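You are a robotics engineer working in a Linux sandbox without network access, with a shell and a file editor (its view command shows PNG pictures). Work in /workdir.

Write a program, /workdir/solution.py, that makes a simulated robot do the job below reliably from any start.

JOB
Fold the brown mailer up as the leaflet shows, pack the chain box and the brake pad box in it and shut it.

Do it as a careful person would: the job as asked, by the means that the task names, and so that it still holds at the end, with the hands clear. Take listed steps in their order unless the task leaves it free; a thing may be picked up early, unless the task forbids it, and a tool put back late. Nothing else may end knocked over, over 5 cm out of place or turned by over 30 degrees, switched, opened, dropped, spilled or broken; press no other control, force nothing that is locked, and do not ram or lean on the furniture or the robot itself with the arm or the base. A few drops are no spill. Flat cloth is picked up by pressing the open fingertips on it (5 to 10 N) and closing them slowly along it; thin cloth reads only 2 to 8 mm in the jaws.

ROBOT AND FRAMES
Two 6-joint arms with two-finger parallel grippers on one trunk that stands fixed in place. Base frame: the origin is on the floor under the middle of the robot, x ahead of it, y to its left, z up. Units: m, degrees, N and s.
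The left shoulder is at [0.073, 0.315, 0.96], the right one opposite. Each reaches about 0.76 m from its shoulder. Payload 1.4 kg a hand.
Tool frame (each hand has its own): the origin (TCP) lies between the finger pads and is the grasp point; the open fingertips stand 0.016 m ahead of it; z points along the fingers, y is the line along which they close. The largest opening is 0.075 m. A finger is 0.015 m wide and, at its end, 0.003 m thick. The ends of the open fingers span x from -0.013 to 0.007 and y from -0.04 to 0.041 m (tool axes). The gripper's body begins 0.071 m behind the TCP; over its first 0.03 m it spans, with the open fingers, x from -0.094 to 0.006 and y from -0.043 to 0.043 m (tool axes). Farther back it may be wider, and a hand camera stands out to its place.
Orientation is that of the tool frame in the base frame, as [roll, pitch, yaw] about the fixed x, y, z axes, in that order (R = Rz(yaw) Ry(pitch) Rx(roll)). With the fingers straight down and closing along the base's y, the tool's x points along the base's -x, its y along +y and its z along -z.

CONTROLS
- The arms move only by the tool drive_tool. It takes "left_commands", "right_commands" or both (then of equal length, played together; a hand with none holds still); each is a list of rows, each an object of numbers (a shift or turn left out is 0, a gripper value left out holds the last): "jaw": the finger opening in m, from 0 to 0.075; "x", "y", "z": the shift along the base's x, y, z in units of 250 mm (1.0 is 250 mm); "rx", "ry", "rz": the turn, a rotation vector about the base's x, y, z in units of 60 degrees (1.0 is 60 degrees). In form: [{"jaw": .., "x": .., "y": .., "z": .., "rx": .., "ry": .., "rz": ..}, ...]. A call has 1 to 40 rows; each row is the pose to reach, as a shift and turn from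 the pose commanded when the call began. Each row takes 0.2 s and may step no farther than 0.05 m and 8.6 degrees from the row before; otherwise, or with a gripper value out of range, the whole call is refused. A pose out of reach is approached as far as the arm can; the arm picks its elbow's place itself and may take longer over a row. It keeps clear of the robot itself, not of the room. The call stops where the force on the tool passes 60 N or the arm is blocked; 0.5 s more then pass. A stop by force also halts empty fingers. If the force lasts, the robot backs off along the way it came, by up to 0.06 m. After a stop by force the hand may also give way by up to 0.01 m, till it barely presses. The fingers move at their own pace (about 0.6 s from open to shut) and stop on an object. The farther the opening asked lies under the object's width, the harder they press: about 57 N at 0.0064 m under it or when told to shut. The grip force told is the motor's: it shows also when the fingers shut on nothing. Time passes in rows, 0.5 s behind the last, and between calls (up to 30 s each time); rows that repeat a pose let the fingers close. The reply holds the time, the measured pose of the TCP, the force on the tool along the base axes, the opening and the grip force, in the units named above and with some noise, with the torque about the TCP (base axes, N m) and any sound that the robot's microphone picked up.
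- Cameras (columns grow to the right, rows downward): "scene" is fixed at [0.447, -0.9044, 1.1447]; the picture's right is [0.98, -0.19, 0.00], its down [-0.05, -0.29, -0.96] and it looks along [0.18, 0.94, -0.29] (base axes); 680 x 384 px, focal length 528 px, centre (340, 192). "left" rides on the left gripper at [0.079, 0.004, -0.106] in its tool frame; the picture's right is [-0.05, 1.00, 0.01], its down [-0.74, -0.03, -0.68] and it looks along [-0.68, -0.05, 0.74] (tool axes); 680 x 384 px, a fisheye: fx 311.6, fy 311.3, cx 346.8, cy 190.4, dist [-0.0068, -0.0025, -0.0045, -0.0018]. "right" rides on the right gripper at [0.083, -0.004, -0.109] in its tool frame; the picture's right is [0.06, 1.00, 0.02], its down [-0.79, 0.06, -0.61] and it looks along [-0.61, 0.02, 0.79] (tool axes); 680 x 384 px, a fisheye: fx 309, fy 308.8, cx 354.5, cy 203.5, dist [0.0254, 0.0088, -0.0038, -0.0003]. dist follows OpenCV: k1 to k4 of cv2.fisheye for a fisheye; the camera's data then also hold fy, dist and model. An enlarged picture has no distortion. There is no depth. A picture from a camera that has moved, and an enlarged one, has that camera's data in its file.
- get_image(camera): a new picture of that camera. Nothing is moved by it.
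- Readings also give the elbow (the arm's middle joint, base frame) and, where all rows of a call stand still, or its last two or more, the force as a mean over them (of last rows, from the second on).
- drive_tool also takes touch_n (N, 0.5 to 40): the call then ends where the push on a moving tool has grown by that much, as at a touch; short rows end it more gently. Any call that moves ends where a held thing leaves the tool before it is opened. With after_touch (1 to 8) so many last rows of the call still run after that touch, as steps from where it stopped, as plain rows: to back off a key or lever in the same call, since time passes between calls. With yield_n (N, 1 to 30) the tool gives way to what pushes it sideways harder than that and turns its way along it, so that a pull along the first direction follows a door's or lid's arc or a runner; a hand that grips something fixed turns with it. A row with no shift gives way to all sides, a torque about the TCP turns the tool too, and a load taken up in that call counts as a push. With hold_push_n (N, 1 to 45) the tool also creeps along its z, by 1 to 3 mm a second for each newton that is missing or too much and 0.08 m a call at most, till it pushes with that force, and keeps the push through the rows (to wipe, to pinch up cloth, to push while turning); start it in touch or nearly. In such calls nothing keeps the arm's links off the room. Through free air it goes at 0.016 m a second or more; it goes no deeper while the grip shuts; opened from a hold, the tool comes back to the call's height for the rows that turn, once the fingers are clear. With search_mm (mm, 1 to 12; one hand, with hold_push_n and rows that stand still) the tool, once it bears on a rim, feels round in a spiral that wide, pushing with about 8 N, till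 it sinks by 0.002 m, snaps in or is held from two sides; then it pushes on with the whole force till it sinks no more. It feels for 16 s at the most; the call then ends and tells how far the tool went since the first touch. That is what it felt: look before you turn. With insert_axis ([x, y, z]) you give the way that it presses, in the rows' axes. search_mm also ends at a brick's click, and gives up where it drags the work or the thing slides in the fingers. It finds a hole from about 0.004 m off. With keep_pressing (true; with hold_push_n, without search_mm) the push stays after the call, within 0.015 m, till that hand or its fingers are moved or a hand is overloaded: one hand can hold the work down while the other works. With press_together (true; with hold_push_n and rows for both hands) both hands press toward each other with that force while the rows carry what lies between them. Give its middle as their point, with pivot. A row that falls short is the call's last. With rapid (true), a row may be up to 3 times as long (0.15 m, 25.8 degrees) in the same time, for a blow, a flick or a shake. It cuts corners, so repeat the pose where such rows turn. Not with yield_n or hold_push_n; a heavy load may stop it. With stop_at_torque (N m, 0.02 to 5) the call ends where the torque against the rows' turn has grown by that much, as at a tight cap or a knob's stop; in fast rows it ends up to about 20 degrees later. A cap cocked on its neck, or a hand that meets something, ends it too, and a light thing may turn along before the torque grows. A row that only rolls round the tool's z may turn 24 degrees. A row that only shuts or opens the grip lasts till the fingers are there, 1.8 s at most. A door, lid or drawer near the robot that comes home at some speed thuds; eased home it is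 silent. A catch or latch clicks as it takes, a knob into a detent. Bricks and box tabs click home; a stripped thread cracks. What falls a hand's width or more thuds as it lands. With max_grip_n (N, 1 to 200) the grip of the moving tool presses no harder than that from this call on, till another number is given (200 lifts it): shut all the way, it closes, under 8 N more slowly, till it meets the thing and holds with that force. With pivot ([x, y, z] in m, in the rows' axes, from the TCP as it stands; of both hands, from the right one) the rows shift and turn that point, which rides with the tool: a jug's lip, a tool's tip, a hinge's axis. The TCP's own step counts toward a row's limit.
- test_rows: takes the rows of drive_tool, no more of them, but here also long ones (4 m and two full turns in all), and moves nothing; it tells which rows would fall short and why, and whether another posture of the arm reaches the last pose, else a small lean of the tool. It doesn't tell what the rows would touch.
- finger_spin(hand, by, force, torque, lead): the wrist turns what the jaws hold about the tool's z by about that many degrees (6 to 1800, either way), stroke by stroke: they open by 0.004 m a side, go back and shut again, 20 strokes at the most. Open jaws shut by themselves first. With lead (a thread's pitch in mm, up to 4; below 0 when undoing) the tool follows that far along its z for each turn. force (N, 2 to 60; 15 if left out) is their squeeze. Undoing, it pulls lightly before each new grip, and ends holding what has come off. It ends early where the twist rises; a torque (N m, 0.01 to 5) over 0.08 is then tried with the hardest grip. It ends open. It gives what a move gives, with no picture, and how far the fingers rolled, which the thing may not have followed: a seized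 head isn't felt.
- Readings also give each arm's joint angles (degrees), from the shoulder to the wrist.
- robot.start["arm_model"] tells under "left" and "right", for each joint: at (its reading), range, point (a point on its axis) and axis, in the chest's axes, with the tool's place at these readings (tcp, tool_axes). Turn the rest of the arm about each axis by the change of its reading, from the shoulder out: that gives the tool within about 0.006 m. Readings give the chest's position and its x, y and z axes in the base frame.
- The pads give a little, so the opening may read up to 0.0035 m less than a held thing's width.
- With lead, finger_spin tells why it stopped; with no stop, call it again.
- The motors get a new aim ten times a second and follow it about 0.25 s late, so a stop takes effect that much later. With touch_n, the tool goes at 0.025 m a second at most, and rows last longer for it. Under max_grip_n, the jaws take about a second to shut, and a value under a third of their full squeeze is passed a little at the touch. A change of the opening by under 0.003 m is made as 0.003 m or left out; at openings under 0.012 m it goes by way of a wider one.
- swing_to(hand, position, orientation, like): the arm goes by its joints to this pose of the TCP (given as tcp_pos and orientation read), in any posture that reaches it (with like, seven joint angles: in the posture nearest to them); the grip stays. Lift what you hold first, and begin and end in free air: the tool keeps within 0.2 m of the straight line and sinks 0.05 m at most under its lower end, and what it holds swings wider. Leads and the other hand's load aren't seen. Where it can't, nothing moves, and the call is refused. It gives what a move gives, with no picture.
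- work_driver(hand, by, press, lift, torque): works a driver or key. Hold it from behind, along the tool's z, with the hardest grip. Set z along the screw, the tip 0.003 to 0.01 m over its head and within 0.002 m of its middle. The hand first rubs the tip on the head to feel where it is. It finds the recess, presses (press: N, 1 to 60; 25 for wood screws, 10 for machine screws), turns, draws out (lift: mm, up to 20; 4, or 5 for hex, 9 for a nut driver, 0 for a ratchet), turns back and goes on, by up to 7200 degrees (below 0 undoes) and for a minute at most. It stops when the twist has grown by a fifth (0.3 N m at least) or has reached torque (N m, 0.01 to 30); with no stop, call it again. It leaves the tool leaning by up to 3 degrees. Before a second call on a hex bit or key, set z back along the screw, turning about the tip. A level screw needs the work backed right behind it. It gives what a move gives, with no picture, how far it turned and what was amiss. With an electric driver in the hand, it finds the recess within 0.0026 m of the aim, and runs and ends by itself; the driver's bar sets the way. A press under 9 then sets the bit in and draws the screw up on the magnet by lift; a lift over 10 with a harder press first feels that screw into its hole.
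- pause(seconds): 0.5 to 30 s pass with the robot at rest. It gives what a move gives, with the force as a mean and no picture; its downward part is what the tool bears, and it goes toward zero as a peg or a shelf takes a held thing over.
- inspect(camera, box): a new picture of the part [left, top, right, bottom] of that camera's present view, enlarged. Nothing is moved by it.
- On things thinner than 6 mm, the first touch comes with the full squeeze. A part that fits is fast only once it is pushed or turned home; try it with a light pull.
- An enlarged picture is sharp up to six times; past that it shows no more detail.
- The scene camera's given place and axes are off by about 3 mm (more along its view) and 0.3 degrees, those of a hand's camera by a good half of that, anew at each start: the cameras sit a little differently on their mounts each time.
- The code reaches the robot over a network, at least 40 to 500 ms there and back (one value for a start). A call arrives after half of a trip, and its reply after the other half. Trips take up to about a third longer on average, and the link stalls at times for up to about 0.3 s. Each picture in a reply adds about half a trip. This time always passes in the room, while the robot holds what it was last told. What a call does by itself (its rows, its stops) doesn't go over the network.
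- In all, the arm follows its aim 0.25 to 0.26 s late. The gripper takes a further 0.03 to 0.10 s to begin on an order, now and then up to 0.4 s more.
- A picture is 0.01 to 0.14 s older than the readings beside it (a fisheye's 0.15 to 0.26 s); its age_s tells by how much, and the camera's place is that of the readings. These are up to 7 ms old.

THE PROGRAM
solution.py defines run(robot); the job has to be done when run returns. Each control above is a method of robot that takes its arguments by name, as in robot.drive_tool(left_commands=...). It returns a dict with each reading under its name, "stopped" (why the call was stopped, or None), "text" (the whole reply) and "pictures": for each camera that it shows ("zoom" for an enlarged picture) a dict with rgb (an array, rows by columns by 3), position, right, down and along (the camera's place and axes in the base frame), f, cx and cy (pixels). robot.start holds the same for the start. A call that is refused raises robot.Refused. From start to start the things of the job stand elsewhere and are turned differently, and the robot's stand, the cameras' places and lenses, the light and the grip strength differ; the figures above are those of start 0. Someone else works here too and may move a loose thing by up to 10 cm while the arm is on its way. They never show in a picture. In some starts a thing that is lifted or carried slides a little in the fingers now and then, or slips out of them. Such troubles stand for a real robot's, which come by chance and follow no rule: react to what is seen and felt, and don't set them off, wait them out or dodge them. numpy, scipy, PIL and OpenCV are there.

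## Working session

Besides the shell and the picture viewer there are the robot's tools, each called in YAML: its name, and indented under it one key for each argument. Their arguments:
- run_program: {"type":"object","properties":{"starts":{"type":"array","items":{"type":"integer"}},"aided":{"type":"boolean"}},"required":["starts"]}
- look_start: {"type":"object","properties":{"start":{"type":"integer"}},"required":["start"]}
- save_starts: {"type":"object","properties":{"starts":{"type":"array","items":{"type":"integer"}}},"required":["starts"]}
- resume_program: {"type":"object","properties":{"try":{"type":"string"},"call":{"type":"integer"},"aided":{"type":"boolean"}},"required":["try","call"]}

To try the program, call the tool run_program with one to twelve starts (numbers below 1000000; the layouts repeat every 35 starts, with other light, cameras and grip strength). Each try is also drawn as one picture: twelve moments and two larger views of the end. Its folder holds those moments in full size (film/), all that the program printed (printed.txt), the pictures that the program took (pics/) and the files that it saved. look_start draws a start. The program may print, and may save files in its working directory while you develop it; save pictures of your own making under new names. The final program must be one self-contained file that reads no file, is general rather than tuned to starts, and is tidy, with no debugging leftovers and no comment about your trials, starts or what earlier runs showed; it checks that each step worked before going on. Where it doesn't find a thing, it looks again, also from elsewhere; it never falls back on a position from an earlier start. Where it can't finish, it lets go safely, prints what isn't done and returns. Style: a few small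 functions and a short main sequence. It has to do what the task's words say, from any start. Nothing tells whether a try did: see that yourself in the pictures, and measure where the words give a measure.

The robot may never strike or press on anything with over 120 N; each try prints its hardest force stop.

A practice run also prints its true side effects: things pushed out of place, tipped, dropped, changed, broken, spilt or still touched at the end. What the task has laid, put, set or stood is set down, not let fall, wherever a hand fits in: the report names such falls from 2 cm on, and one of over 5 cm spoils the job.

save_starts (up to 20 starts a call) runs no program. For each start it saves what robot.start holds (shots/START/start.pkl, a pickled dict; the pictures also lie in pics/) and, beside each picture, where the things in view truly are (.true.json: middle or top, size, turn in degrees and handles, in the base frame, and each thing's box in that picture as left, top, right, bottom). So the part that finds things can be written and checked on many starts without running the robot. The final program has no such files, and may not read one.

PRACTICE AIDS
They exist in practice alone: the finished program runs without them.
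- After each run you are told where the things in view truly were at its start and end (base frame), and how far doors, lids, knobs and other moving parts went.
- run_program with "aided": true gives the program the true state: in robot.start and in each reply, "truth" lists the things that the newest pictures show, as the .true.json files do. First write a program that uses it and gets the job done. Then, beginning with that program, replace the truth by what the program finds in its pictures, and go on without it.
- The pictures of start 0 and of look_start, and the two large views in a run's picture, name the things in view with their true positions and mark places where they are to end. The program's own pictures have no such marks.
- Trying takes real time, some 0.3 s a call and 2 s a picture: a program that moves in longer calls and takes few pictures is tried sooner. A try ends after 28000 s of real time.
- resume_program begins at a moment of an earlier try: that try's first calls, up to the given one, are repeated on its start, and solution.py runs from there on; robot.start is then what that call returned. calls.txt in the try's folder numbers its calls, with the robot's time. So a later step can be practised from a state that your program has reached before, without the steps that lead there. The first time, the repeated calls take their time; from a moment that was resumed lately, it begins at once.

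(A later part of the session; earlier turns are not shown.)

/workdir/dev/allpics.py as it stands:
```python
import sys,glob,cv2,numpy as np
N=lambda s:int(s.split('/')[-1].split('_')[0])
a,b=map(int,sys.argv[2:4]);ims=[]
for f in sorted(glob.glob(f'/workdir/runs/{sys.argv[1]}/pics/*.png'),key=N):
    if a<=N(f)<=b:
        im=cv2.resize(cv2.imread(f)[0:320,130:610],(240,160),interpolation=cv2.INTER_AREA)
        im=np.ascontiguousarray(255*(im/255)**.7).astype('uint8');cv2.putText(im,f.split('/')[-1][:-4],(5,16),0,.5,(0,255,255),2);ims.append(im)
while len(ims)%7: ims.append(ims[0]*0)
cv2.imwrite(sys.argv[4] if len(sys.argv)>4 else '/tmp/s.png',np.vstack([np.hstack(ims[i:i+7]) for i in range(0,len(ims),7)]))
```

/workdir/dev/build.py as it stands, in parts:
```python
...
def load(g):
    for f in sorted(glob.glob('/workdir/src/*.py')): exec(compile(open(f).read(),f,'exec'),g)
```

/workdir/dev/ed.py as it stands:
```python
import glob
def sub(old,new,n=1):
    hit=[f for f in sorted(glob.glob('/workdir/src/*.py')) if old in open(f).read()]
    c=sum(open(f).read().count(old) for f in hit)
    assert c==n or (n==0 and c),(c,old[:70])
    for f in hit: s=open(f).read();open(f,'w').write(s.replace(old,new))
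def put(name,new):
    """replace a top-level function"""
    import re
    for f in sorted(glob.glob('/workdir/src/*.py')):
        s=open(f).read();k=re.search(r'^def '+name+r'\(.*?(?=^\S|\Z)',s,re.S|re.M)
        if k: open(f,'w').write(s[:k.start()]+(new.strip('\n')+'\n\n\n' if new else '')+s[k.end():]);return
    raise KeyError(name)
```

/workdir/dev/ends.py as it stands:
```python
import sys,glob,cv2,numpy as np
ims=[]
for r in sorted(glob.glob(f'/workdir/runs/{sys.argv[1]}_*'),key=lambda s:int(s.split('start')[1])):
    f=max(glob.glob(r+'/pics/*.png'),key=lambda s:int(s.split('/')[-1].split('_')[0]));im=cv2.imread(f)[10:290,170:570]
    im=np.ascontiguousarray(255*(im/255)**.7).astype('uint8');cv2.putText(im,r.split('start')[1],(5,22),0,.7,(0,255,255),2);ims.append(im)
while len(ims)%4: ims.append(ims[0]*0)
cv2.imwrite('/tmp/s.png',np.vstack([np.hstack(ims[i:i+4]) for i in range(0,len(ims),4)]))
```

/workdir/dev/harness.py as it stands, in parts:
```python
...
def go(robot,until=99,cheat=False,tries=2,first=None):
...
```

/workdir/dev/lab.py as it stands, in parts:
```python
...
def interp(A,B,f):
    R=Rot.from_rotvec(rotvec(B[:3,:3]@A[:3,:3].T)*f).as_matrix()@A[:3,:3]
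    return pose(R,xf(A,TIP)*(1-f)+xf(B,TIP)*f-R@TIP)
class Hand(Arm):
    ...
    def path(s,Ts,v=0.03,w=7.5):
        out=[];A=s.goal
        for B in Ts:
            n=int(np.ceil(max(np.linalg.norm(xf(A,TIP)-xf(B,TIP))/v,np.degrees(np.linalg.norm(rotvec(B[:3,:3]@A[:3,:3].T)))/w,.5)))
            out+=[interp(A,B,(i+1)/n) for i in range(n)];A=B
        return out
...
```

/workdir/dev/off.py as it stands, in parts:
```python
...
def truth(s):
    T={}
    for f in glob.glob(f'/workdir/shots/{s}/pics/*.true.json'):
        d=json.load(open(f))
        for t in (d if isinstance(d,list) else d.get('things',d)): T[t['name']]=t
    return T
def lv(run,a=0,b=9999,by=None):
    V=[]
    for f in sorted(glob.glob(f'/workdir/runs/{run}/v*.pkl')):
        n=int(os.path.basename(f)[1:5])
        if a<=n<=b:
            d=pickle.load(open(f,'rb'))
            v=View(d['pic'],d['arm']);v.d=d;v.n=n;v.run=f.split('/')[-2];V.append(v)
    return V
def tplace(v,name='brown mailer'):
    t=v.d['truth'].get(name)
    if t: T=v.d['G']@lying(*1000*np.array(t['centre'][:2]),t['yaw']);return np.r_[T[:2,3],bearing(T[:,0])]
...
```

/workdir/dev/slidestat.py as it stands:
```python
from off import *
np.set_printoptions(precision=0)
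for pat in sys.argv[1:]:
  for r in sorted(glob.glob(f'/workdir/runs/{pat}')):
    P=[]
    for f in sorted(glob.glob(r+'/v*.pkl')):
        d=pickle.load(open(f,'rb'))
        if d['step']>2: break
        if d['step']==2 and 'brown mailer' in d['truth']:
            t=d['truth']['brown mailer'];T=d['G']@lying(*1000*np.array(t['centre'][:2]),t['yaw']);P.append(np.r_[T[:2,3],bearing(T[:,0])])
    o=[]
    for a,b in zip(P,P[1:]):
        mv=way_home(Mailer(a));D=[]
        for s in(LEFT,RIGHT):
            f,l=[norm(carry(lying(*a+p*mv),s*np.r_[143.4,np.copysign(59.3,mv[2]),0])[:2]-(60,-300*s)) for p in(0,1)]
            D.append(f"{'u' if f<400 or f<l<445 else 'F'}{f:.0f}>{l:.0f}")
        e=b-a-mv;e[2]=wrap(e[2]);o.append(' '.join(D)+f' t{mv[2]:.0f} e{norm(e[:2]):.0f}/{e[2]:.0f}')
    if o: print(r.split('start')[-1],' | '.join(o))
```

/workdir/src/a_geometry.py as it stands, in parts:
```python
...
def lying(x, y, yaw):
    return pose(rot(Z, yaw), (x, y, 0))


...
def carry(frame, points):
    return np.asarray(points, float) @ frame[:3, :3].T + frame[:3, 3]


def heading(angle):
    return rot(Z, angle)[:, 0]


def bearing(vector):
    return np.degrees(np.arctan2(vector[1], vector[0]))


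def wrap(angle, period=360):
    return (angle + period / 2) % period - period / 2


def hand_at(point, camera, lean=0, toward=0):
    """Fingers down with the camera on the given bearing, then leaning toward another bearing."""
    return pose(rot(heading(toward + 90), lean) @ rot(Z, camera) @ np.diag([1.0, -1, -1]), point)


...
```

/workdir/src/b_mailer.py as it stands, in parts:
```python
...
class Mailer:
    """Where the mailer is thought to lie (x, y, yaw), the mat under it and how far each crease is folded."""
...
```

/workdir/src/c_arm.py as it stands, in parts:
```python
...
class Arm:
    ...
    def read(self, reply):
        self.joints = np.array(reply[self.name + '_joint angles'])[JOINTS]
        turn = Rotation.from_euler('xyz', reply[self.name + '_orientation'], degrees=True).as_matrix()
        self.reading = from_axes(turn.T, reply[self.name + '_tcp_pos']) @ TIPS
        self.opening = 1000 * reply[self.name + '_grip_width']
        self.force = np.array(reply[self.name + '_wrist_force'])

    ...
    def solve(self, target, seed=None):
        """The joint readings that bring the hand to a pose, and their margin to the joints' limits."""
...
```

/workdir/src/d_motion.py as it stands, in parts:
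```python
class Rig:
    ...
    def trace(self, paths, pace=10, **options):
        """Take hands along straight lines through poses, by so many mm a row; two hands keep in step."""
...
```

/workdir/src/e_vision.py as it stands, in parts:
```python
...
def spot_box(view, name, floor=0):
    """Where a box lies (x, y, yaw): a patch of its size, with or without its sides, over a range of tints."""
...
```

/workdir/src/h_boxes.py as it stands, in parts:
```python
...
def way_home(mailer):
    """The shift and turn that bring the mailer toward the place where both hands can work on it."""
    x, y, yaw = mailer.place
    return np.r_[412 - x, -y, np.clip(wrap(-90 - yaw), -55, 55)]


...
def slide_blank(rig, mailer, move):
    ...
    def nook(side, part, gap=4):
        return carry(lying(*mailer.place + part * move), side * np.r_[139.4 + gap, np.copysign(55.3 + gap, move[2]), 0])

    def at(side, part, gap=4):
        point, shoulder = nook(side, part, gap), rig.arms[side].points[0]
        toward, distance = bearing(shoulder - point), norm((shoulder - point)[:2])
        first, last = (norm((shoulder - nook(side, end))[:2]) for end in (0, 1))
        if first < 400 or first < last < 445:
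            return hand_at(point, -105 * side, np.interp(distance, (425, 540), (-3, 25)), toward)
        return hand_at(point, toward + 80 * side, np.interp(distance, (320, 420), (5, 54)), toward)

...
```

```bash
cd /workdir/dev; python - <<'E'
from chk import *
cases=[(517,-17,-141),(543,11,-141)]+[(*1000*np.array(truth(s)['brown mailer']['centre'][:2]),truth(s)['brown mailer']['yaw']) for s in range(35)]
for a in cases:
    a=np.array(a,float);mv=way_home(Mailer(a));o=[]
    for s in(LEFT,RIGHT):
        sh=ARMS[s].points[0];nook=lambda p:carry(lying(*a+p*mv),s*np.r_[143.4,np.copysign(59.3,mv[2]),0])
        D=[norm((nook(p)-sh)[:2]) for p in np.linspace(0,1,5)]
        if D[0]<400 or D[0]<D[-1]<445: continue
        for cam in (0,1):
            R=[]
            for p,z in((0,60),(0,0),(.25,0),(.5,0),(.75,0),(1,0),(1,120)):
                P=nook(p);d=norm((P-sh)[:2]);t=bearing(sh-P)
                q,m=ARMS[s].solve(hand_at(P+z*Z,t+80*s if cam else -105*s,np.interp(d,(425,580),(-3,35)),t));R.append((m,q[2]))
            o.append(f"{'LR'[s>0]}{np.array(D).round().astype(int)} " if not cam else '');o.append(f'{np.min(R,0)}')
    if o: print(a,*o)
E
```

```text
[ 517.  -17. -141.] L[561 501 441 383 332]  [28. 74.]  [29. 81.]
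[ 543.   11. -141.] L[578 513 448 387 332]  [28. 74.]  [29. 81.] R[445 438 436 437 440]  [18. 61.]  [21. 70.]
[470. 157. -68.] R[508 462 417 374 332]  [28. 69.]  [29. 80.]
[ 451.   57. -143.] L[483 441 400 362 332]  [28. 73.]  [29. 79.]
[ 471.    8. -140.] L[507 460 413 370 332]  [28. 73.]  [29. 80.]
[462.  50. -74.] R[431 406 381 356 332]  [26. 67.]  [29. 77.]
[375. 171. -54.] R[475 434 396 362 332]  [28. 66.]  [29. 79.]
[ 462.  122. -120.] L[423 393 367 346 332]  [28. 75.]  [29. 77.] R[466 455 448 443 440]  [18. 61.]  [21. 70.]
[423. -14. -59.] R[408 386 366 348 332]  [28. 77.]  [29. 83.]
[ 468.  126. -135.] L[469 428 389 356 332]  [28. 76.]  [29. 78.] R[449 437 433 435 440]  [18. 61.]  [21. 70.]
[421.  18. -94.] R[444 443 442 441 440]  [18. 61.]  [21. 70.]
[ 436.   67. -141.] L[461 425 389 357 332]  [28. 73.]  [29. 78.]
[ 475.   72. -112.] L[420 394 370 349 332]  [28. 74.]  [29. 79.] R[469 461 453 446 440]  [18. 61.]  [21. 70.]
[ 447.   16. -114.] L[412 390 369 350 332]  [28. 75.]  [29. 82.]
[ 476.  -62. -111.] L[461 428 395 363 332]  [28. 69.]  [29. 78.]
[443. -18. -66.] R[407 386 366 348 332]  [28. 77.]  [29. 84.]
[ 421.  -71. -110.] L[415 393 372 352 332]  [26. 71.]  [29. 81.]
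[466.  10. -93.] R[486 474 463 451 440]  [18. 61.]  [21. 70.]
[ 464.   22. -128.] L[464 428 393 360 332]  [28. 72.]  [29. 78.]
[339. 120. -49.] R[427 397 372 350 332]  [24. 64.]  [29. 77.]
[ 400.   -8. -179.] L[542 513 480 446 411]  [17. 67.]  [20. 75.]
[482. 153. -96.] R[556 525 495 467 440]  [18. 61.]  [21. 70.]
[460. -50. -61.] R[428 401 375 351 332]  [27. 71.]  [29. 77.]
[480.  45. -55.] R[493 450 409 369 332]  [28. 71.]  [29. 79.]
```

```bash
cd /workdir/dev; python - <<'E'
from ed import *
sub("if first < 400 or first < last < 445:","if min(first, last) < 400 or first < last < 445:")
sub("np.interp(distance, (425, 540), (-3, 25))","np.interp(distance, (425, 580), (-3, 35))")
import cv2,numpy as np
ims=[]
for n in ('583_left','591_right','625_left','633_right','680_left','692_right','734_left','741_right'):
    im=cv2.imread(f'/workdir/runs/106_start107/pics/{n}.png');im=np.ascontiguousarray(255*(im/255)**.7).astype('uint8')
    im=cv2.resize(im[184:384,280:480],(384,384)) if 'right' in n else np.ascontiguousarray(im[:,150:534])
    cv2.putText(im,n,(5,22),0,.7,(0,255,255),2);ims.append(im)
cv2.imwrite('/tmp/s.png',np.vstack([np.hstack(ims[0::2]),np.hstack(ims[1::2])]))
E
awk '$1>=520 && $1<=700 {printf "%s:%s%s ",$1,$2,substr($4,1,1)}' ../runs/106_start107/calls.txt; echo; ./tr 498 516 107_start107 | cut -c1-120
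```

```text
520:1216.4d 521:1217.7p 522:1218.0g 523:1219.7d 524:1221.1p 525:1221.4g 526:1223.7d 527:1227.0d 528:1228.9p 529:1229.9d 530:1232.6d 531:1233.9p 532:1234.3g 533:1237.6d 534:1239.5d 535:1241.8d 536:1243.7p 537:1244.7d 538:1247.4d 539:1248.4s 540:1249.5d 541:1250.5d 542:1251.6s 543:1254.3d 544:1255.6p 545:1256.0g 546:1257.7d 547:1259.5d 548:1260.9p 549:1261.3g 550:1263.2d 551:1264.6p 552:1264.9g 553:1267.4d 554:1268.7p 555:1269.1g 556:1272.5d 557:1274.8d 558:1276.2p 559:1276.5g 560:1277.7d 561:1279.4d 562:1280.8p 563:1281.2g 564:1282.9d 565:1284.3p 566:1284.6g 567:1286.9d 568:1290.3d 569:1292.1p 570:1293.1d 571:1295.8d 572:1297.1p 573:1297.4g 574:1300.8d 575:1302.7d 576:1304.1d 577:1306.7d 578:1308.6p 579:1310.8d 580:1311.9d 581:1314.5d 582:1315.7s 583:1316.8d 584:1317.8d 585:1318.9s 586:1321.7d 587:1323.1p 588:1323.4g 589:1325.2d 590:1327.1d 591:1328.5p 592:1328.8g 593:1330.7d 594:1332.0p 595:1332.4g 596:1334.9d 597:1336.3p 598:1336.6g 599:1340.1d 600:1342.3d 601:1343.7p 602:1344.1g 603:1346.6d 604:1349.2d 605:1353.5d 606:1356.9d 607:1360.1d 608:1361.6d 609:1364.9d 610:1366.5d 611:1367.9p 612:1368.2g 613:1371.3d 614:1373.7d 615:1375.1p 616:1375.4g 617:1377.1d 618:1378.5p 619:1378.8g 620:1381.1d 621:1386.8d 622:1388.7p 623:1389.7d 624:1391.6p 625:1393.2d 626:1395.9d 627:1396.9d 628:1398.0d 629:1400.4d 630:1401.8p 631:1402.1g 632:1403.9d 633:1405.4d 634:1409.7d 635:1412.8d 636:1415.9d 637:1417.3d 638:1420.6d 639:1422.1d 640:1423.4p 641:1423.8g 642:1425.5d 643:1427.3d 644:1428.7p 645:1429.0g 646:1430.9d 647:1432.2p 648:1432.6g 649:1435.1d 650:1436.4p 651:1436.8g 652:1440.3d 653:1442.5d 654:1443.9p 655:1444.2g 656:1446.7d 657:1449.4d 658:1453.7d 659:1456.7d 660:1459.9d 661:1461.4d 662:1464.7d 663:1466.1d 664:1467.4p 665:1467.8g 666:1470.7d 667:1473.4d 668:1474.7p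 669:1475.1g 670:1476.8d 671:1478.2p 672:1478.5g 673:1480.6d 674:1483.4d 675:1485.3p 676:1486.3d 677:1488.6d 678:1490.0p 679:1490.3g 680:1493.2d 681:1495.1d 682:1496.8d 683:1502.2d 684:1503.7d 685:1505.7d 686:1509.0d 687:1510.4d 688:1511.8p 689:1512.1g 690:1513.9d 691:1515.7d 692:1517.1p 693:1517.4g 694:1521.1d 695:1522.2d 696:1524.6d 697:1528.9d 698:1532.0d 699:1535.5d 700:1537.4d 
#500 L[-430 -37 5] e[-1 0 1] w75 | 
#501 L[-430 -36 4] e[-1 0 0] w52 | 
#503 L[-429 -38 20] e[0 -2 -2] w52 | 
#504 R[165 -11 192] e[1 -1 1] w75 | 
#507 L[-431 -34 20] e[0 -2 -1] w52 R[417 -156 200] e[0 1 0] w75 | 
#508 L[-431 -34 108] e[0 -1 -2] w52 | 
#509 L[-186 -20 127] e[-1 -5 -3] w52 | 
#510 L[-2 7 14] e[-2 -3 -1] w52 | M[414 -3 -86] l=-0
#511 L[-2 8 14] e[-2 -2 -1] w63 | M[410 -3 -86] l=-4
#512 L[-19 -2 59] e[0 1 -1] w64 | l=-1
#513 L[-185 -15 129] e[0 0 -1] w64 | 
#514 L[-158 19 203] e[0 0 0] w75 | 
```

View /tmp/s.png

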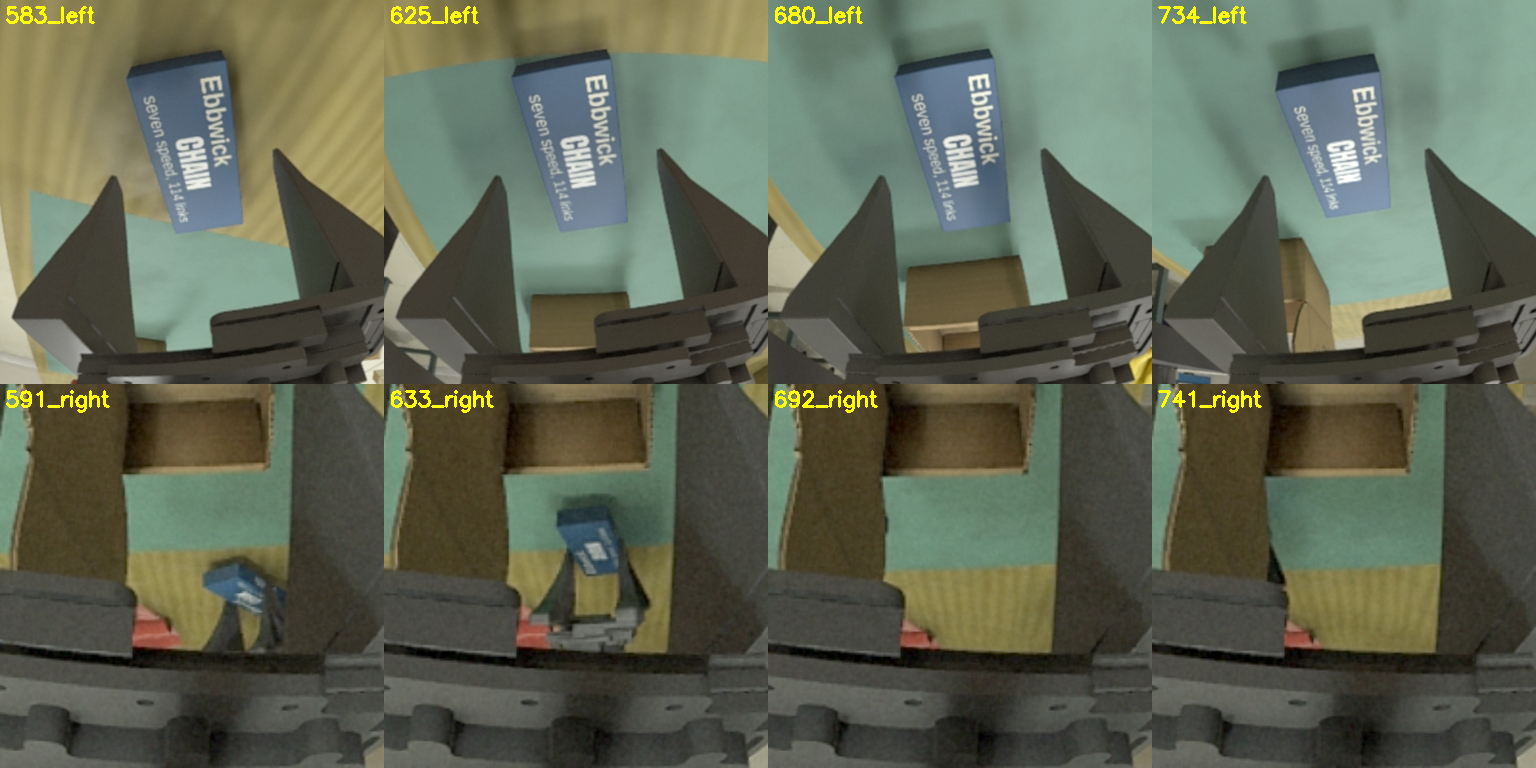

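```bash
cd /workdir/dev; cat > graspstat.py <<'E'
from off import *
np.set_printoptions(precision=1)
R=[];keep=[]
for pat in sys.argv[1:]:
  for r in sorted(glob.glob(f'/workdir/runs/{pat}')):
    tr=open(r+'/trace.txt').read();N=[int(n)+2 for n in re.findall(r'#(\d+) take_box/look_at/glide',tr)]
    for n in N:
        V=lv(r.split('/')[-1],n,n+1)
        if not V: continue
        v=V[0];name=CHAIN if v.d['step'] in(0,14+('096' in r)) else PADS;p=spot_box(v,name);t=tplace(v,name)
        if p is None or t is None: continue
        u=heading(t[2])[:2];u*=np.sign(u@(v.camera[:2,3]-t[:2]));d=norm(v.camera[:3,3]-(*t[:2],18))
        R.append((name==CHAIN,d<220,(p-t)[:2]@u,(p-t)[:2]@(-u[1],u[0]),wrap(p[2]-t[2],180)));keep.append((v.run,v.n,name))
R=np.array(R);pickle.dump(keep,open('/tmp/grasp.pkl','wb'))
for c in(1,0):
    for k in(0,1):
        A=R[(R[:,0]==c)&(R[:,1]==k),2:];print('chain' if c else 'pads',(260,185)[k],len(A),A.mean(0),A.std(0),A.min(0),A.max(0))
E
timeout 560 python graspstat.py '096*' '102*' '105*' '107*'
```

```text
chain 260 56 [ 1.1 -0.3 -0.1] [2.3 2.  0.5] [-2.8 -5.1 -1.8] [6.2 3.7 1.1]
chain 185 56 [ 1.7 -0.  -0.2] [3.  2.1 0.6] [-3.  -5.1 -1.8] [10.   4.1  1.3]
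pads 260 58 [ 0.9 -0.4 -0.3] [2.9 1.7 0.8] [-4.5 -4.  -2.1] [5.4 4.4 1.3]
pads 185 55 [ 1.7 -0.4 -0.2] [2.4 1.9 0.8] [-5.  -3.5 -2.3] [6.3 4.4 1.3]
```

```bash
cd /workdir/dev; python - <<'E'
from off import *
keep=pickle.load(open('/tmp/grasp.pkl','rb'));o=[];shown=0
for run,n,name in keep:
    if name!=CHAIN: continue
    V=lv(run,n+1,n+11)
    if len(V)==1 and V[0].d['step']>2 and name in V[0].d['truth']:
        t=V[0].d['truth'][name];o.append(f"{run.split('start')[1]}:{t.get('tilt',0)}")
        if not shown: print(t);shown=1
print(*o)
E
grep -l "thud" ../runs/{09,10}*/log.txt | while read f; do echo $f $(awk '/^S[0-9]/{s=$1} /thud/{print s,$0}' $f | cut -c1-110); done
```

```text
{'name': 'chain box', 'centre': [0.413, 0.425, 0.754], 'size': [0.125, 0.052, 0.019], 'yaw': -155.0, 'tilt': 1, 'foot_top_z': [0.743, 0.764]}
60:1 61:0 62:0 63:0 64:0 66:0 67:1 68:0 69:0 70:1 72:1 73:1 74:1 75:1 76:1 77:0 78:1 79:1 80:0 81:0 82:0 83:0 84:0 85:1 86:0 87:1 88:1 89:1 90:0 91:0 92:1 93:0 94:0 94:0 94:0 94:0 94:0 94:0 94:0 94:0 94:0 95:1 96:0 107:0
../runs/096_start67/log.txt S15 >>#526 heard: thud | stopped in row 8 (left hand): the held thing left the tool; the commanded pose is n
../runs/102_start75/log.txt S2 >>#112 heard: thud
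../runs/105_start85/log.txt S15 >>#559 heard: thud | stopped in row 6 (right hand): the held thing left the tool; the commanded pose is
```

```bash
cd /workdir; cat > solution.py <<'E'
import sys;sys.path.insert(0,'/workdir/dev')
from harness import *
def run(robot): go(robot,until=3,cheat=False,tries=5)
E
```

```text
(no output)
```

run_program:
  starts: [101,72,107,69,70,76]
  aided: true

```text
start 101: the program ran to its end; ended at 543 s after 390 calls; force stops 0; side effects: none; picture: runs/108_start101/film.png
truly, at the start (base frame, m): brown mailer middle [0.4, -0.008, 0.734], turned -179.0 degrees; chain box middle [0.373, 0.236, 0.742], turned -19.0 degrees; brown mailer inside top [0.4, -0.012, 0.736], turned -179.0 degrees; brake pad box middle [0.348, -0.402, 0.741], turned 125.0 degrees; brown mailer lid middle [0.404, -0.177, 0.734], turned to -0.0 degrees (shut 90.0, open 0.0); brown mailer right lid wing middle [0.298, -0.18, 0.734], turned to 0.0 degrees (shut 90.0, open 0.0); brown mailer tuck flap middle [0.405, -0.257, 0.734], turned to -0.0 degrees (shut 90.0, open 0.0); brown mailer back wall middle [0.402, -0.094, 0.734], turned to -0.0 degrees (shut 90.0, open 0.0); brown mailer right back ear middle [0.288, -0.094, 0.734], turned to 0.0 degrees (shut 90.0, open 0.0); brown mailer left lid wing middle [0.509, -0.175, 0.734], turned to 0.0 degrees (shut 90.0, open 0.0); brown mailer left back ear middle [0.516, -0.09, 0.734], turned to 0.0 degrees (shut 90.0, open 0.0); brown mailer right outer wall middle [0.275, -0.01, 0.734], turned to -0.0 degrees (shut 90.0, open 0.0); brown mailer right wall top middle [0.24, -0.011, 0.734], turned to -0.0 degrees (shut 90.0, open 0.0); brown mailer right inner wall middle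 [0.206, -0.012, 0.734], turned to -0.0 degrees (shut 90.0, open 0.0); brown mailer left outer wall middle [0.525, -0.005, 0.734], turned to -0.0 degrees (shut 90.0, open 0.0); brown mailer front wall middle [0.398, 0.077, 0.734], turned to 0.0 degrees (shut 90.0, open 0.0)
truly, at the end (base frame, m): brown mailer middle [0.437, -0.008, 0.734], turned -96.0 degrees; chain box middle [0.349, 0.363, 0.742], turned -91.0 degrees; brown mailer inside top [0.441, -0.009, 0.736], turned -96.0 degrees; brake pad box middle [0.348, -0.402, 0.741], turned 125.0 degrees; brown mailer right inner wall middle [0.415, -0.201, 0.734], turned to -0.1 degrees (shut 90.0, open 0.0); brown mailer left inner wall middle [0.459, 0.184, 0.735], turned to 0.5 degrees (shut 90.0, open 0.0); brown mailer right wall top middle [0.419, -0.167, 0.734], turned to 0.1 degrees (shut 90.0, open 0.0); brown mailer left wall top middle [0.455, 0.15, 0.734], turned to 0.6 degrees (shut 90.0, open 0.0); brown mailer left front ear middle [0.366, 0.114, 0.734], turned to 0.6 degrees (shut 90.0, open 0.0); brown mailer right front ear middle [0.34, -0.112, 0.734], turned to 0.0 degrees (shut 90.0, open 0.0); red towel middle [0.632, 0.431, 0.748], its own corners [[0.663, 0.369, 0.733], [0.725, 0.438, 0.733], [0.546, 0.469, 0.733], [0.547, 0.307, 0.733]], 35% lying open; brown mailer right outer wall middle [0.423, -0.133, 0.734], turned to 0.0 degrees (shut 90.0, open 0.0); brown mailer left outer wall middle [0.451, 0.116, 0.734], turned to -0.0 degrees (shut 90.0, open 0.0); club jersey middle [0.619, -0.615, 0.768], its own corners (two of the hem, then the upper outer ends) [[0.54, -0.601, 0.734], [0.617, -0.592, 0.734], [0.624, -0.714, 0.734], [0.567, -0.535, 0.736]], the middle of its top edge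 [0.704, -0.678, 0.734], 17% lying open; brown mailer right back ear middle [0.507, -0.131, 0.734], turned to -0.0 degrees (shut 90.0, open 0.0)
truly, parts that move: brown mailer lid turns from 90 (shut) to 0 (open) degrees: -0 at the start, -0 to 0.3 on the way, 0 at the end; brown mailer right lid wing turns from 90 (shut) to 0 (open) degrees: 0 at the start, -0.1 to 0 on the way, 0 at the end; brown mailer tuck flap turns from 90 (shut) to 0 (open) degrees: -0 at the start, -0.1 to -0 on the way, -0.1 at the end; brown mailer back wall turns from 90 (shut) to 0 (open) degrees: -0 at the start, -1.2 to -0 on the way, 0 at the end; brown mailer right back ear turns from 90 (shut) to 0 (open) degrees: 0 at the start, -0.8 to 1.4 on the way, -0 at the end; brown mailer left lid wing turns from 90 (shut) to 0 (open) degrees: 0 at the start, 0 to 0.1 on the way, 0.1 at the end; brown mailer left back ear turns from 90 (shut) to 0 (open) degrees: 0 at the start, 0 to 0.8 on the way, 0.8 at the end; brown mailer right outer wall turns from 90 (shut) to 0 (open) degrees: -0 at the start, -0.4 to 0.7 on the way, 0 at the end
reached S3 @390

start 72: the program ran to its end; ended at 219 s after 166 calls; force stops 0; side effects: none; picture: runs/108_start72/film.png
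truly, at the start (base frame, m): brown mailer middle [0.451, 0.057, 0.747], turned -144.0 degrees; chain box middle [0.358, 0.427, 0.755], turned -54.0 degrees; brown mailer inside top [0.453, 0.054, 0.749], turned -144.0 degrees; brake pad box middle [0.396, -0.233, 0.755], turned -115.0 degrees; brown mailer right inner wall middle [0.295, -0.058, 0.747], turned to 0.0 degrees (shut 90.0, open 0.0); brown mailer right wall top middle [0.322, -0.038, 0.747], turned to 0.0 degrees (shut 90.0, open 0.0); brown mailer right outer wall middle [0.351, -0.017, 0.747], turned to -0.0 degrees (shut 90.0, open 0.0); brown mailer right back ear middle [0.41, -0.078, 0.747], turned to 0.0 degrees (shut 90.0, open 0.0); brown mailer right front ear middle [0.31, 0.057, 0.747], turned to -0.0 degrees (shut 90.0, open 0.0); brown mailer right lid wing middle [0.467, -0.142, 0.747], turned to 0.0 degrees (shut 90.0, open 0.0); brown mailer back wall middle [0.502, -0.012, 0.747], turned to -0.0 degrees (shut 90.0, open 0.0); brown mailer front wall middle [0.4, 0.126, 0.747], turned to 0.0 degrees (shut 90.0, open 0.0); brown mailer lid middle [0.552, -0.079, 0.747], turned to -0.0 degrees (shut 90.0, open 0.0); brown mailer left front ear middle [0.492, 0.192, 0.747], turned to -0.0 degrees (shut 90.0, open 0.0); brown mailer tuck flap middle [0.599, -0.144, 0.747], turned to -0.0 degrees (shut 90.0, open 0.0); brown mailer left back ear middle [0.592, 0.057, 0.747], turned to 0.0 degrees (shut 90.0, open 0.0)
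truly, at the end (base frame, m): brown mailer middle [0.42, -0.005, 0.747], turned -93.0 degrees; chain box middle [0.358, 0.427, 0.755], turned -54.0 degrees; brown mailer inside top [0.424, -0.005, 0.749], turned -93.0 degrees; brake pad box middle [0.399, -0.33, 0.755], turned -90.0 degrees; brown mailer right inner wall middle [0.409, -0.198, 0.747], turned to 0.1 degrees (shut 90.0, open 0.0); brown mailer left inner wall middle [0.43, 0.189, 0.748], turned to 0.5 degrees (shut 90.0, open 0.0); brown mailer right wall top middle [0.411, -0.164, 0.747], turned to 0.2 degrees (shut 90.0, open 0.0); brown mailer left wall top middle [0.428, 0.155, 0.748], turned to 0.7 degrees (shut 90.0, open 0.0); brown mailer right front ear middle [0.33, -0.114, 0.747], turned to 0.0 degrees (shut 90.0, open 0.0); brown mailer right outer wall middle [0.413, -0.129, 0.747], turned to -0.0 degrees (shut 90.0, open 0.0); brown mailer left front ear middle [0.342, 0.113, 0.747], turned to 0.0 degrees (shut 90.0, open 0.0); brown mailer left outer wall middle [0.426, 0.12, 0.747], turned to 0.4 degrees (shut 90.0, open 0.0); red towel middle [0.588, 0.623, 0.761], its own corners [[0.63, 0.569, 0.746], [0.677, 0.649, 0.746], [0.495, 0.643, 0.746], [0.53, 0.485, 0.746]], 35% lying open; brown mailer right back ear middle [0.498, -0.123, 0.747], turned to -0.0 degrees (shut 90.0, open 0.0)
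truly, parts that move: brown mailer right inner wall turns from 90 (shut) to 0 (open) degrees: 0 at the start, 0 to 0.1 on the way, 0.1 at the end; brown mailer right wall top turns from 90 (shut) to 0 (open) degrees: 0 at the start, 0 to 0.2 on the way, 0.2 at the end; brown mailer right outer wall turns from 90 (shut) to 0 (open) degrees: -0 at the start, -0.4 to 0.3 on the way, -0 at the end; brown mailer right back ear turns from 90 (shut) to 0 (open) degrees: 0 at the start, -0.4 to 1 on the way, -0 at the end; brown mailer right front ear turns from 90 (shut) to 0 (open) degrees: -0 at the start, -0 to 0.1 on the way, 0 at the end; brown mailer right lid wing turns from 90 (shut) to 0 (open) degrees: 0 at the start, 0 to 0 on the way, -0 at the end; brown mailer back wall turns from 90 (shut) to 0 (open) degrees: -0 at the start, -1.8 to -0 on the way, -0 at the end; brown mailer front wall turns from 90 (shut) to 0 (open) degrees: 0 at the start, 0 to 0.5 on the way, -0 at the end
reached S3 @166

start 107: the program ran to its end; ended at 206 s after 128 calls; force stops 0; side effects: none; picture: runs/108_start107/film.png
truly, at the start (base frame, m): brown mailer middle [0.451, 0.057, 0.747], turned -144.0 degrees; chain box middle [0.358, 0.427, 0.755], turned -54.0 degrees; brown mailer inside top [0.453, 0.054, 0.749], turned -144.0 degrees; brake pad box middle [0.396, -0.233, 0.755], turned -115.0 degrees; brown mailer front wall middle [0.4, 0.126, 0.747], turned to 0.0 degrees (shut 90.0, open 0.0); brown mailer right inner wall middle [0.295, -0.058, 0.747], turned to 0.0 degrees (shut 90.0, open 0.0); brown mailer right front ear middle [0.31, 0.057, 0.747], turned to -0.0 degrees (shut 90.0, open 0.0); brown mailer left front ear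 middle [0.492, 0.192, 0.747], turned to -0.0 degrees (shut 90.0, open 0.0); brown mailer right wall top middle [0.322, -0.038, 0.747], turned to 0.0 degrees (shut 90.0, open 0.0); brown mailer right outer wall middle [0.351, -0.017, 0.747], turned to -0.0 degrees (shut 90.0, open 0.0); brown mailer right back ear middle [0.41, -0.078, 0.747], turned to 0.0 degrees (shut 90.0, open 0.0); brown mailer left outer wall middle [0.551, 0.131, 0.747], turned to -0.0 degrees (shut 90.0, open 0.0); brown mailer left wall top middle [0.58, 0.152, 0.747], turned to 0.0 degrees (shut 90.0, open 0.0); brown mailer right lid wing middle [0.467, -0.142, 0.747], turned to 0.0 degrees (shut 90.0, open 0.0); brown mailer left inner wall middle [0.607, 0.173, 0.747], turned to 0.0 degrees (shut 90.0, open 0.0); brown mailer back wall middle [0.502, -0.012, 0.747], turned to -0.0 degrees (shut 90.0, open 0.0)
truly, at the end (base frame, m): brown mailer middle [0.409, 0.003, 0.747], turned -89.0 degrees; chain box middle [0.358, 0.427, 0.755], turned -54.0 degrees; brown mailer inside top [0.413, 0.003, 0.749], turned -89.0 degrees; brake pad box middle [0.4, -0.33, 0.755], turned -90.0 degrees; brown mailer left inner wall middle [0.404, 0.197, 0.747], turned to 0.0 degrees (shut 90.0, open 0.0); brown mailer right inner wall middle [0.414, -0.191, 0.747], turned to 0.0 degrees (shut 90.0, open 0.0); brown mailer left wall top middle [0.405, 0.163, 0.747], turned to 0.0 degrees (shut 90.0, open 0.0); brown mailer right wall top middle [0.413, -0.157, 0.747], turned to 0.0 degrees (shut 90.0, open 0.0); brown mailer right front ear middle [0.328, -0.113, 0.747], turned to 0.0 degrees (shut 90.0, open 0.0); brown mailer left front ear middle [0.322, 0.115, 0.747], turned to 0.0 degrees (shut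 90.0, open 0.0); brown mailer left outer wall middle [0.406, 0.128, 0.747], turned to -0.0 degrees (shut 90.0, open 0.0); brown mailer right outer wall middle [0.412, -0.122, 0.747], turned to -0.0 degrees (shut 90.0, open 0.0); red towel middle [0.588, 0.623, 0.761], its own corners [[0.63, 0.569, 0.746], [0.677, 0.649, 0.746], [0.495, 0.643, 0.746], [0.53, 0.485, 0.746]], 35% lying open; brown mailer left back ear middle [0.49, 0.119, 0.747], turned to 0.0 degrees (shut 90.0, open 0.0); brown mailer right back ear middle [0.496, -0.109, 0.747], turned to 0.0 degrees (shut 90.0, open 0.0)
truly, parts that move: brown mailer front wall turns from 90 (shut) to 0 (open) degrees: 0 at the start, 0 to 0 on the way, 0 at the end; brown mailer right inner wall turns from 90 (shut) to 0 (open) degrees: 0 at the start, 0 to 0 on the way, 0 at the end; brown mailer right front ear turns from 90 (shut) to 0 (open) degrees: -0 at the start, -0 to -0 on the way, 0 at the end; brown mailer left front ear turns from 90 (shut) to 0 (open) degrees: -0 at the start, -0 to 0.1 on the way, 0 at the end; brown mailer right wall top turns from 90 (shut) to 0 (open) degrees: 0 at the start, 0 to 0 on the way, 0 at the end; brown mailer right outer wall turns from 90 (shut) to 0 (open) degrees: -0 at the start, -0 to 0.3 on the way, -0 at the end; brown mailer right back ear turns from 90 (shut) to 0 (open) degrees: 0 at the start, 0 to 0 on the way, 0 at the end; brown mailer left outer wall turns from 90 (shut) to 0 (open) degrees: -0 at the start, -0 to -0 on the way, -0 at the end
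reached S3 @128

start 69: the program ran to its end; ended at 181 s after 124 calls; force stops 0; side effects: none; picture: runs/108_start69/film.png
truly, at the start (base frame, m): brown mailer middle [0.48, 0.045, 0.735], turned -55.0 degrees; chain box middle [0.39, 0.324, 0.743], turned -47.0 degrees; brown mailer inside top [0.483, 0.047, 0.736], turned -55.0 degrees; brake pad box middle [0.502, -0.344, 0.742], turned -163.0 degrees; brown mailer front wall middle [0.41, -0.003, 0.735], turned to 0.0 degrees (shut 90.0, open 0.0); brown mailer right front ear middle [0.475, -0.096, 0.735], turned to -0.0 degrees (shut 90.0, open 0.0); brown mailer left front ear middle [0.346, 0.091, 0.735], turned to -0.0 degrees (shut 90.0, open 0.0); brown mailer right outer wall middle [0.551, -0.058, 0.735], turned to -0.0 degrees (shut 90.0, open 0.0); brown mailer right wall top middle [0.571, -0.087, 0.735], turned to 0.0 degrees (shut 90.0, open 0.0); brown mailer right inner wall middle [0.59, -0.115, 0.735], turned to 0.0 degrees (shut 90.0, open 0.0); brown mailer left outer wall middle [0.409, 0.148, 0.735], turned to -0.0 degrees (shut 90.0, open 0.0); brown mailer left wall top middle [0.389, 0.177, 0.735], turned to 0.0 degrees (shut 90.0, open 0.0); brown mailer back wall middle [0.551, 0.093, 0.735], turned to -0.0 degrees (shut 90.0, open 0.0); brown mailer right back ear middle [0.614, -0.001, 0.735], turned to 0.0 degrees (shut 90.0, open 0.0); brown mailer left inner wall middle [0.37, 0.205, 0.735], turned to 0.0 degrees (shut 90.0, open 0.0); red towel middle [0.65, 0.531, 0.749], its own corners [[0.692, 0.476, 0.734], [0.741, 0.555, 0.734], [0.558, 0.553, 0.734], [0.589, 0.394, 0.734]], 35% lying open
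truly, at the end (base frame, m): brown mailer middle [0.412, -0.007, 0.735], turned -91.0 degrees; chain box middle [0.386, 0.359, 0.743], turned -90.0 degrees; brown mailer inside top [0.416, -0.007, 0.736], turned -91.0 degrees; brake pad box middle [0.502, -0.344, 0.742], turned -163.0 degrees; brown mailer right inner wall middle [0.408, -0.201, 0.735], turned to 0.0 degrees (shut 90.0, open 0.0); brown mailer left inner wall middle [0.417, 0.187, 0.735], turned to 0.0 degrees (shut 90.0, open 0.0); brown mailer right wall top middle [0.409, -0.167, 0.735], turned to 0.1 degrees (shut 90.0, open 0.0); brown mailer left wall top middle [0.416, 0.153, 0.735], turned to 0.3 degrees (shut 90.0, open 0.0); brown mailer right front ear middle [0.326, -0.119, 0.735], turned to 0.0 degrees (shut 90.0, open 0.0); brown mailer left front ear middle [0.331, 0.109, 0.735], turned to 0.0 degrees (shut 90.0, open 0.0); brown mailer right outer wall middle [0.41, -0.132, 0.735], turned to 0.0 degrees (shut 90.0, open 0.0); brown mailer left outer wall middle [0.415, 0.118, 0.735], turned to -0.1 degrees (shut 90.0, open 0.0); red towel middle [0.65, 0.531, 0.749], its own corners [[0.692, 0.476, 0.734], [0.741, 0.555, 0.734], [0.558, 0.553, 0.734], [0.589, 0.394, 0.734]], 35% lying open; brown mailer right back ear middle [0.494, -0.122, 0.735], turned to 0.1 degrees (shut 90.0, open 0.0); brown mailer left back ear middle [0.499, 0.105, 0.735], turned to 0.0 degrees (shut 90.0, open 0.0)
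truly, parts that move: brown mailer front wall turns from 90 (shut) to 0 (open) degrees: 0 at the start, 0 to 0.1 on the way, 0.1 at the end; brown mailer right front ear turns from 90 (shut) to 0 (open) degrees: -0 at the start, -0.1 to 0.2 on the way, 0 at the end; brown mailer left front ear turns from 90 (shut) to 0 (open) degrees: -0 at the start, -0 to -0 on the way, 0 at the end; brown mailer right outer wall turns from 90 (shut) to 0 (open) degrees: -0 at the start, -0 to 0.1 on the way, 0 at the end; brown mailer right wall top turns from 90 (shut) to 0 (open) degrees: 0 at the start, 0 to 0.1 on the way, 0.1 at the end; brown mailer right inner wall turns from 90 (shut) to 0 (open) degrees: 0 at the start, 0 to 0 on the way, 0 at the end; brown mailer left outer wall turns from 90 (shut) to 0 (open) degrees: -0 at the start, -0.2 to -0 on the way, -0.1 at the end; brown mailer left wall top turns from 90 (shut) to 0 (open) degrees: 0 at the start, 0 to 0.3 on the way, 0.3 at the end
reached S3 @124

start 70: the program ran to its end; ended at 211 s after 149 calls; force stops 0; side effects: none; picture: runs/108_start70/film.png
truly, at the start (base frame, m): brown mailer middle [0.47, 0.156, 0.738], turned -68.0 degrees; chain box middle [0.553, 0.412, 0.746], turned -140.0 degrees; brown mailer inside top [0.474, 0.158, 0.739], turned -68.0 degrees; brake pad box middle [0.515, -0.218, 0.746], turned 149.0 degrees; brown mailer left inner wall middle [0.397, 0.336, 0.738], turned to 0.0 degrees (shut 90.0, open 0.0); brown mailer left wall top middle [0.41, 0.305, 0.738], turned to 0.0 degrees (shut 90.0, open 0.0); brown mailer left front ear middle [0.35, 0.23, 0.738], turned to -0.0 degrees (shut 90.0, open 0.0); brown mailer left outer wall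 middle [0.423, 0.272, 0.738], turned to -0.0 degrees (shut 90.0, open 0.0)
truly, at the end (base frame, m): brown mailer middle [0.411, -0.006, 0.738], turned -91.0 degrees; chain box middle [0.553, 0.412, 0.746], turned -140.0 degrees; brown mailer inside top [0.415, -0.006, 0.74], turned -91.0 degrees; brake pad box middle [0.476, -0.344, 0.746], turned -91.0 degrees; brown mailer right inner wall middle [0.408, -0.2, 0.738], turned to 0.0 degrees (shut 90.0, open 0.0); brown mailer left inner wall middle [0.414, 0.188, 0.738], turned to 0.0 degrees (shut 90.0, open 0.0); brown mailer right wall top middle [0.408, -0.166, 0.738], turned to 0.1 degrees (shut 90.0, open 0.0); brown mailer left wall top middle [0.413, 0.154, 0.738], turned to 0.0 degrees (shut 90.0, open 0.0); brown mailer right front ear middle [0.325, -0.119, 0.738], turned to 0.1 degrees (shut 90.0, open 0.0); brown mailer left front ear middle [0.328, 0.109, 0.738], turned to 0.0 degrees (shut 90.0, open 0.0); brown mailer right outer wall middle [0.409, -0.131, 0.738], turned to -0.0 degrees (shut 90.0, open 0.0); brown mailer left outer wall middle [0.413, 0.119, 0.738], turned to 0.1 degrees (shut 90.0, open 0.0); brown mailer right back ear middle [0.493, -0.121, 0.738], turned to 0.0 degrees (shut 90.0, open 0.0); brown mailer left back ear middle [0.497, 0.106, 0.738], turned to 0.7 degrees (shut 90.0, open 0.0)
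truly, parts that move: brown mailer left inner wall turns from 90 (shut) to 0 (open) degrees: 0 at the start, 0 to 0 on the way, 0 at the end; brown mailer left wall top turns from 90 (shut) to 0 (open) degrees: 0 at the start, 0 to 0 on the way, 0 at the end; brown mailer left front ear turns from 90 (shut) to 0 (open) degrees: -0 at the start, -0 to -0 on the way, 0 at the end; brown mailer left outer wall turns from 90 (shut) to 0 (open) degrees: -0 at the start, -0 to 0.1 on the way, 0.1 at the end; brown mailer front wall turns from 90 (shut) to 0 (open) degrees: 0 at the start, 0 to 0 on the way, -0 at the end; brown mailer right front ear turns from 90 (shut) to 0 (open) degrees: -0 at the start, -0.2 to 0.4 on the way, 0.1 at the end; brown mailer right outer wall turns from 90 (shut) to 0 (open) degrees: -0 at the start, -0 to -0 on the way, -0 at the end; brown mailer right wall top turns from 90 (shut) to 0 (open) degrees: 0 at the start, 0 to 0.1 on the way, 0.1 at the end
reached S3 @149

start 76: the program ran to its end; ended at 235 s after 153 calls; force stops 0; side effects: none; picture: runs/108_start76/film.png
truly, at the start (base frame, m): brown mailer middle [0.375, 0.171, 0.738], turned -54.0 degrees; chain box middle [0.369, 0.47, 0.746], turned 4.0 degrees; brown mailer inside top [0.379, 0.174, 0.74], turned -54.0 degrees; brake pad box middle [0.369, -0.261, 0.745], turned 85.0 degrees; brown mailer left outer wall middle [0.302, 0.272, 0.738], turned to -0.0 degrees (shut 90.0, open 0.0); brown mailer left wall top middle [0.281, 0.3, 0.738], turned to 0.0 degrees (shut 90.0, open 0.0); brown mailer left front ear middle [0.24, 0.214, 0.738], turned to -0.0 degrees (shut 90.0, open 0.0); brown mailer left inner wall middle [0.261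, 0.328, 0.738], turned to 0.0 degrees (shut 90.0, open 0.0); brown mailer left back ear middle [0.376, 0.313, 0.738], turned to 0.0 degrees (shut 90.0, open 0.0); brown mailer front wall middle [0.307, 0.121, 0.738], turned to 0.0 degrees (shut 90.0, open 0.0); brown mailer back wall middle [0.445, 0.222, 0.738], turned to -0.0 degrees (shut 90.0, open 0.0); brown mailer left lid wing middle [0.45, 0.357, 0.738], turned to 0.0 degrees (shut 90.0, open 0.0); brown mailer lid middle [0.512, 0.272, 0.738], turned to -0.0 degrees (shut 90.0, open 0.0); brown mailer right outer wall middle [0.449, 0.071, 0.738], turned to -0.0 degrees (shut 90.0, open 0.0); brown mailer right front ear middle [0.375, 0.03, 0.738], turned to -0.0 degrees (shut 90.0, open 0.0); brown mailer right back ear middle [0.51, 0.129, 0.738], turned to 0.0 degrees (shut 90.0, open 0.0)
truly, at the end (base frame, m): brown mailer middle [0.429, 0.007, 0.738], turned -90.0 degrees; chain box middle [0.369, 0.47, 0.746], turned 4.0 degrees; brown mailer inside top [0.433, 0.007, 0.74], turned -90.0 degrees; brake pad box middle [0.349, -0.34, 0.745], turned 90.0 degrees; brown mailer left inner wall middle [0.428, 0.201, 0.738], turned to 0.0 degrees (shut 90.0, open 0.0); brown mailer right inner wall middle [0.43, -0.187, 0.738], turned to 0.0 degrees (shut 90.0, open 0.0); brown mailer left wall top middle [0.428, 0.167, 0.738], turned to 0.1 degrees (shut 90.0, open 0.0); brown mailer right wall top middle [0.43, -0.153, 0.738], turned to 0.0 degrees (shut 90.0, open 0.0); brown mailer left front ear middle [0.344, 0.121, 0.738], turned to 0.0 degrees (shut 90.0, open 0.0); brown mailer left outer wall middle [0.428, 0.132, 0.738], turned to 0.0 degrees (shut 90.0, open 0.0); brown mailer right front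 ear middle [0.345, -0.107, 0.738], turned to 0.0 degrees (shut 90.0, open 0.0); red towel middle [0.567, 0.644, 0.753], its own corners [[0.605, 0.586, 0.738], [0.659, 0.662, 0.738], [0.477, 0.67, 0.738], [0.498, 0.511, 0.738]], 35% lying open; brown mailer right outer wall middle [0.43, -0.118, 0.738], turned to 0.0 degrees (shut 90.0, open 0.0); club jersey middle [0.686, -0.395, 0.772], its own corners (two of the hem, then the upper outer ends) [[0.606, -0.391, 0.739], [0.682, -0.372, 0.738], [0.704, -0.493, 0.738], [0.625, -0.323, 0.74]], the middle of its top edge [0.779, -0.446, 0.738], 17% lying open; brown mailer left back ear middle [0.513, 0.121, 0.738], turned to -0.0 degrees (shut 90.0, open 0.0); brown mailer right back ear middle [0.514, -0.106, 0.738], turned to 0.0 degrees (shut 90.0, open 0.0)
truly, parts that move: brown mailer left outer wall turns from 90 (shut) to 0 (open) degrees: -0 at the start, -0 to -0 on the way, 0 at the end; brown mailer left wall top turns from 90 (shut) to 0 (open) degrees: 0 at the start, 0 to 0.1 on the way, 0.1 at the end; brown mailer left front ear turns from 90 (shut) to 0 (open) degrees: -0 at the start, -0 to -0 on the way, 0 at the end; brown mailer left inner wall turns from 90 (shut) to 0 (open) degrees: 0 at the start, 0 to 0 on the way, 0 at the end; brown mailer left back ear turns from 90 (shut) to 0 (open) degrees: 0 at the start, 0 to 1.5 on the way, -0 at the end; brown mailer front wall turns from 90 (shut) to 0 (open) degrees: 0 at the start, 0 to 0 on the way, 0 at the end; brown mailer back wall turns from 90 (shut) to 0 (open) degrees: -0 at the start, -0 to -0 on the way, -0 at the end; brown mailer left lid wing turns from 90 (shut) to 0 (open) degrees: 0 at the start, 0 to 0 on the way, 0 at the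 end
reached S3 @153
```

```bash
cd /workdir/dev; python slidestat.py '108*'; ./ov 108
```

```text
101 F536>410 u302>354 t55 e73/-28 | F558>345 u356>421 t55 e121/-45 | F577>332 u425>440 t52 e128/-53 | F583>332 u434>440 t53 e124/-52 | F576>332 u433>440 t52 e122/-51 | F570>332 u434>440 t51 e120/-50 | F565>332 u434>440 t50 e65/-27 | F451>332 u432>440 t27 e26/-6 | u369>332 F445>440 t6 e21/-6 | u364>332 F440>440 t6 e21/-6
107 F488>332 u383>440 t54 e1/1
69 u397>440 F495>332 t-35 e2/-1
70 u409>440 F511>332 t-23 e100/15 | u414>440 F439>332 t-15 e1/-0
72 F488>332 u384>440 t54 e24/-4 | u362>332 F449>440 t4 e18/-4 | u357>332 F442>440 t4 e15/-3
76 u268>440 F469>332 t-36 e21/0 | F444>440 u350>332 t-0 e11/0
== 108_start101
== 108_start107
== 108_start69
== 108_start70
== 108_start72
== 108_start76
```

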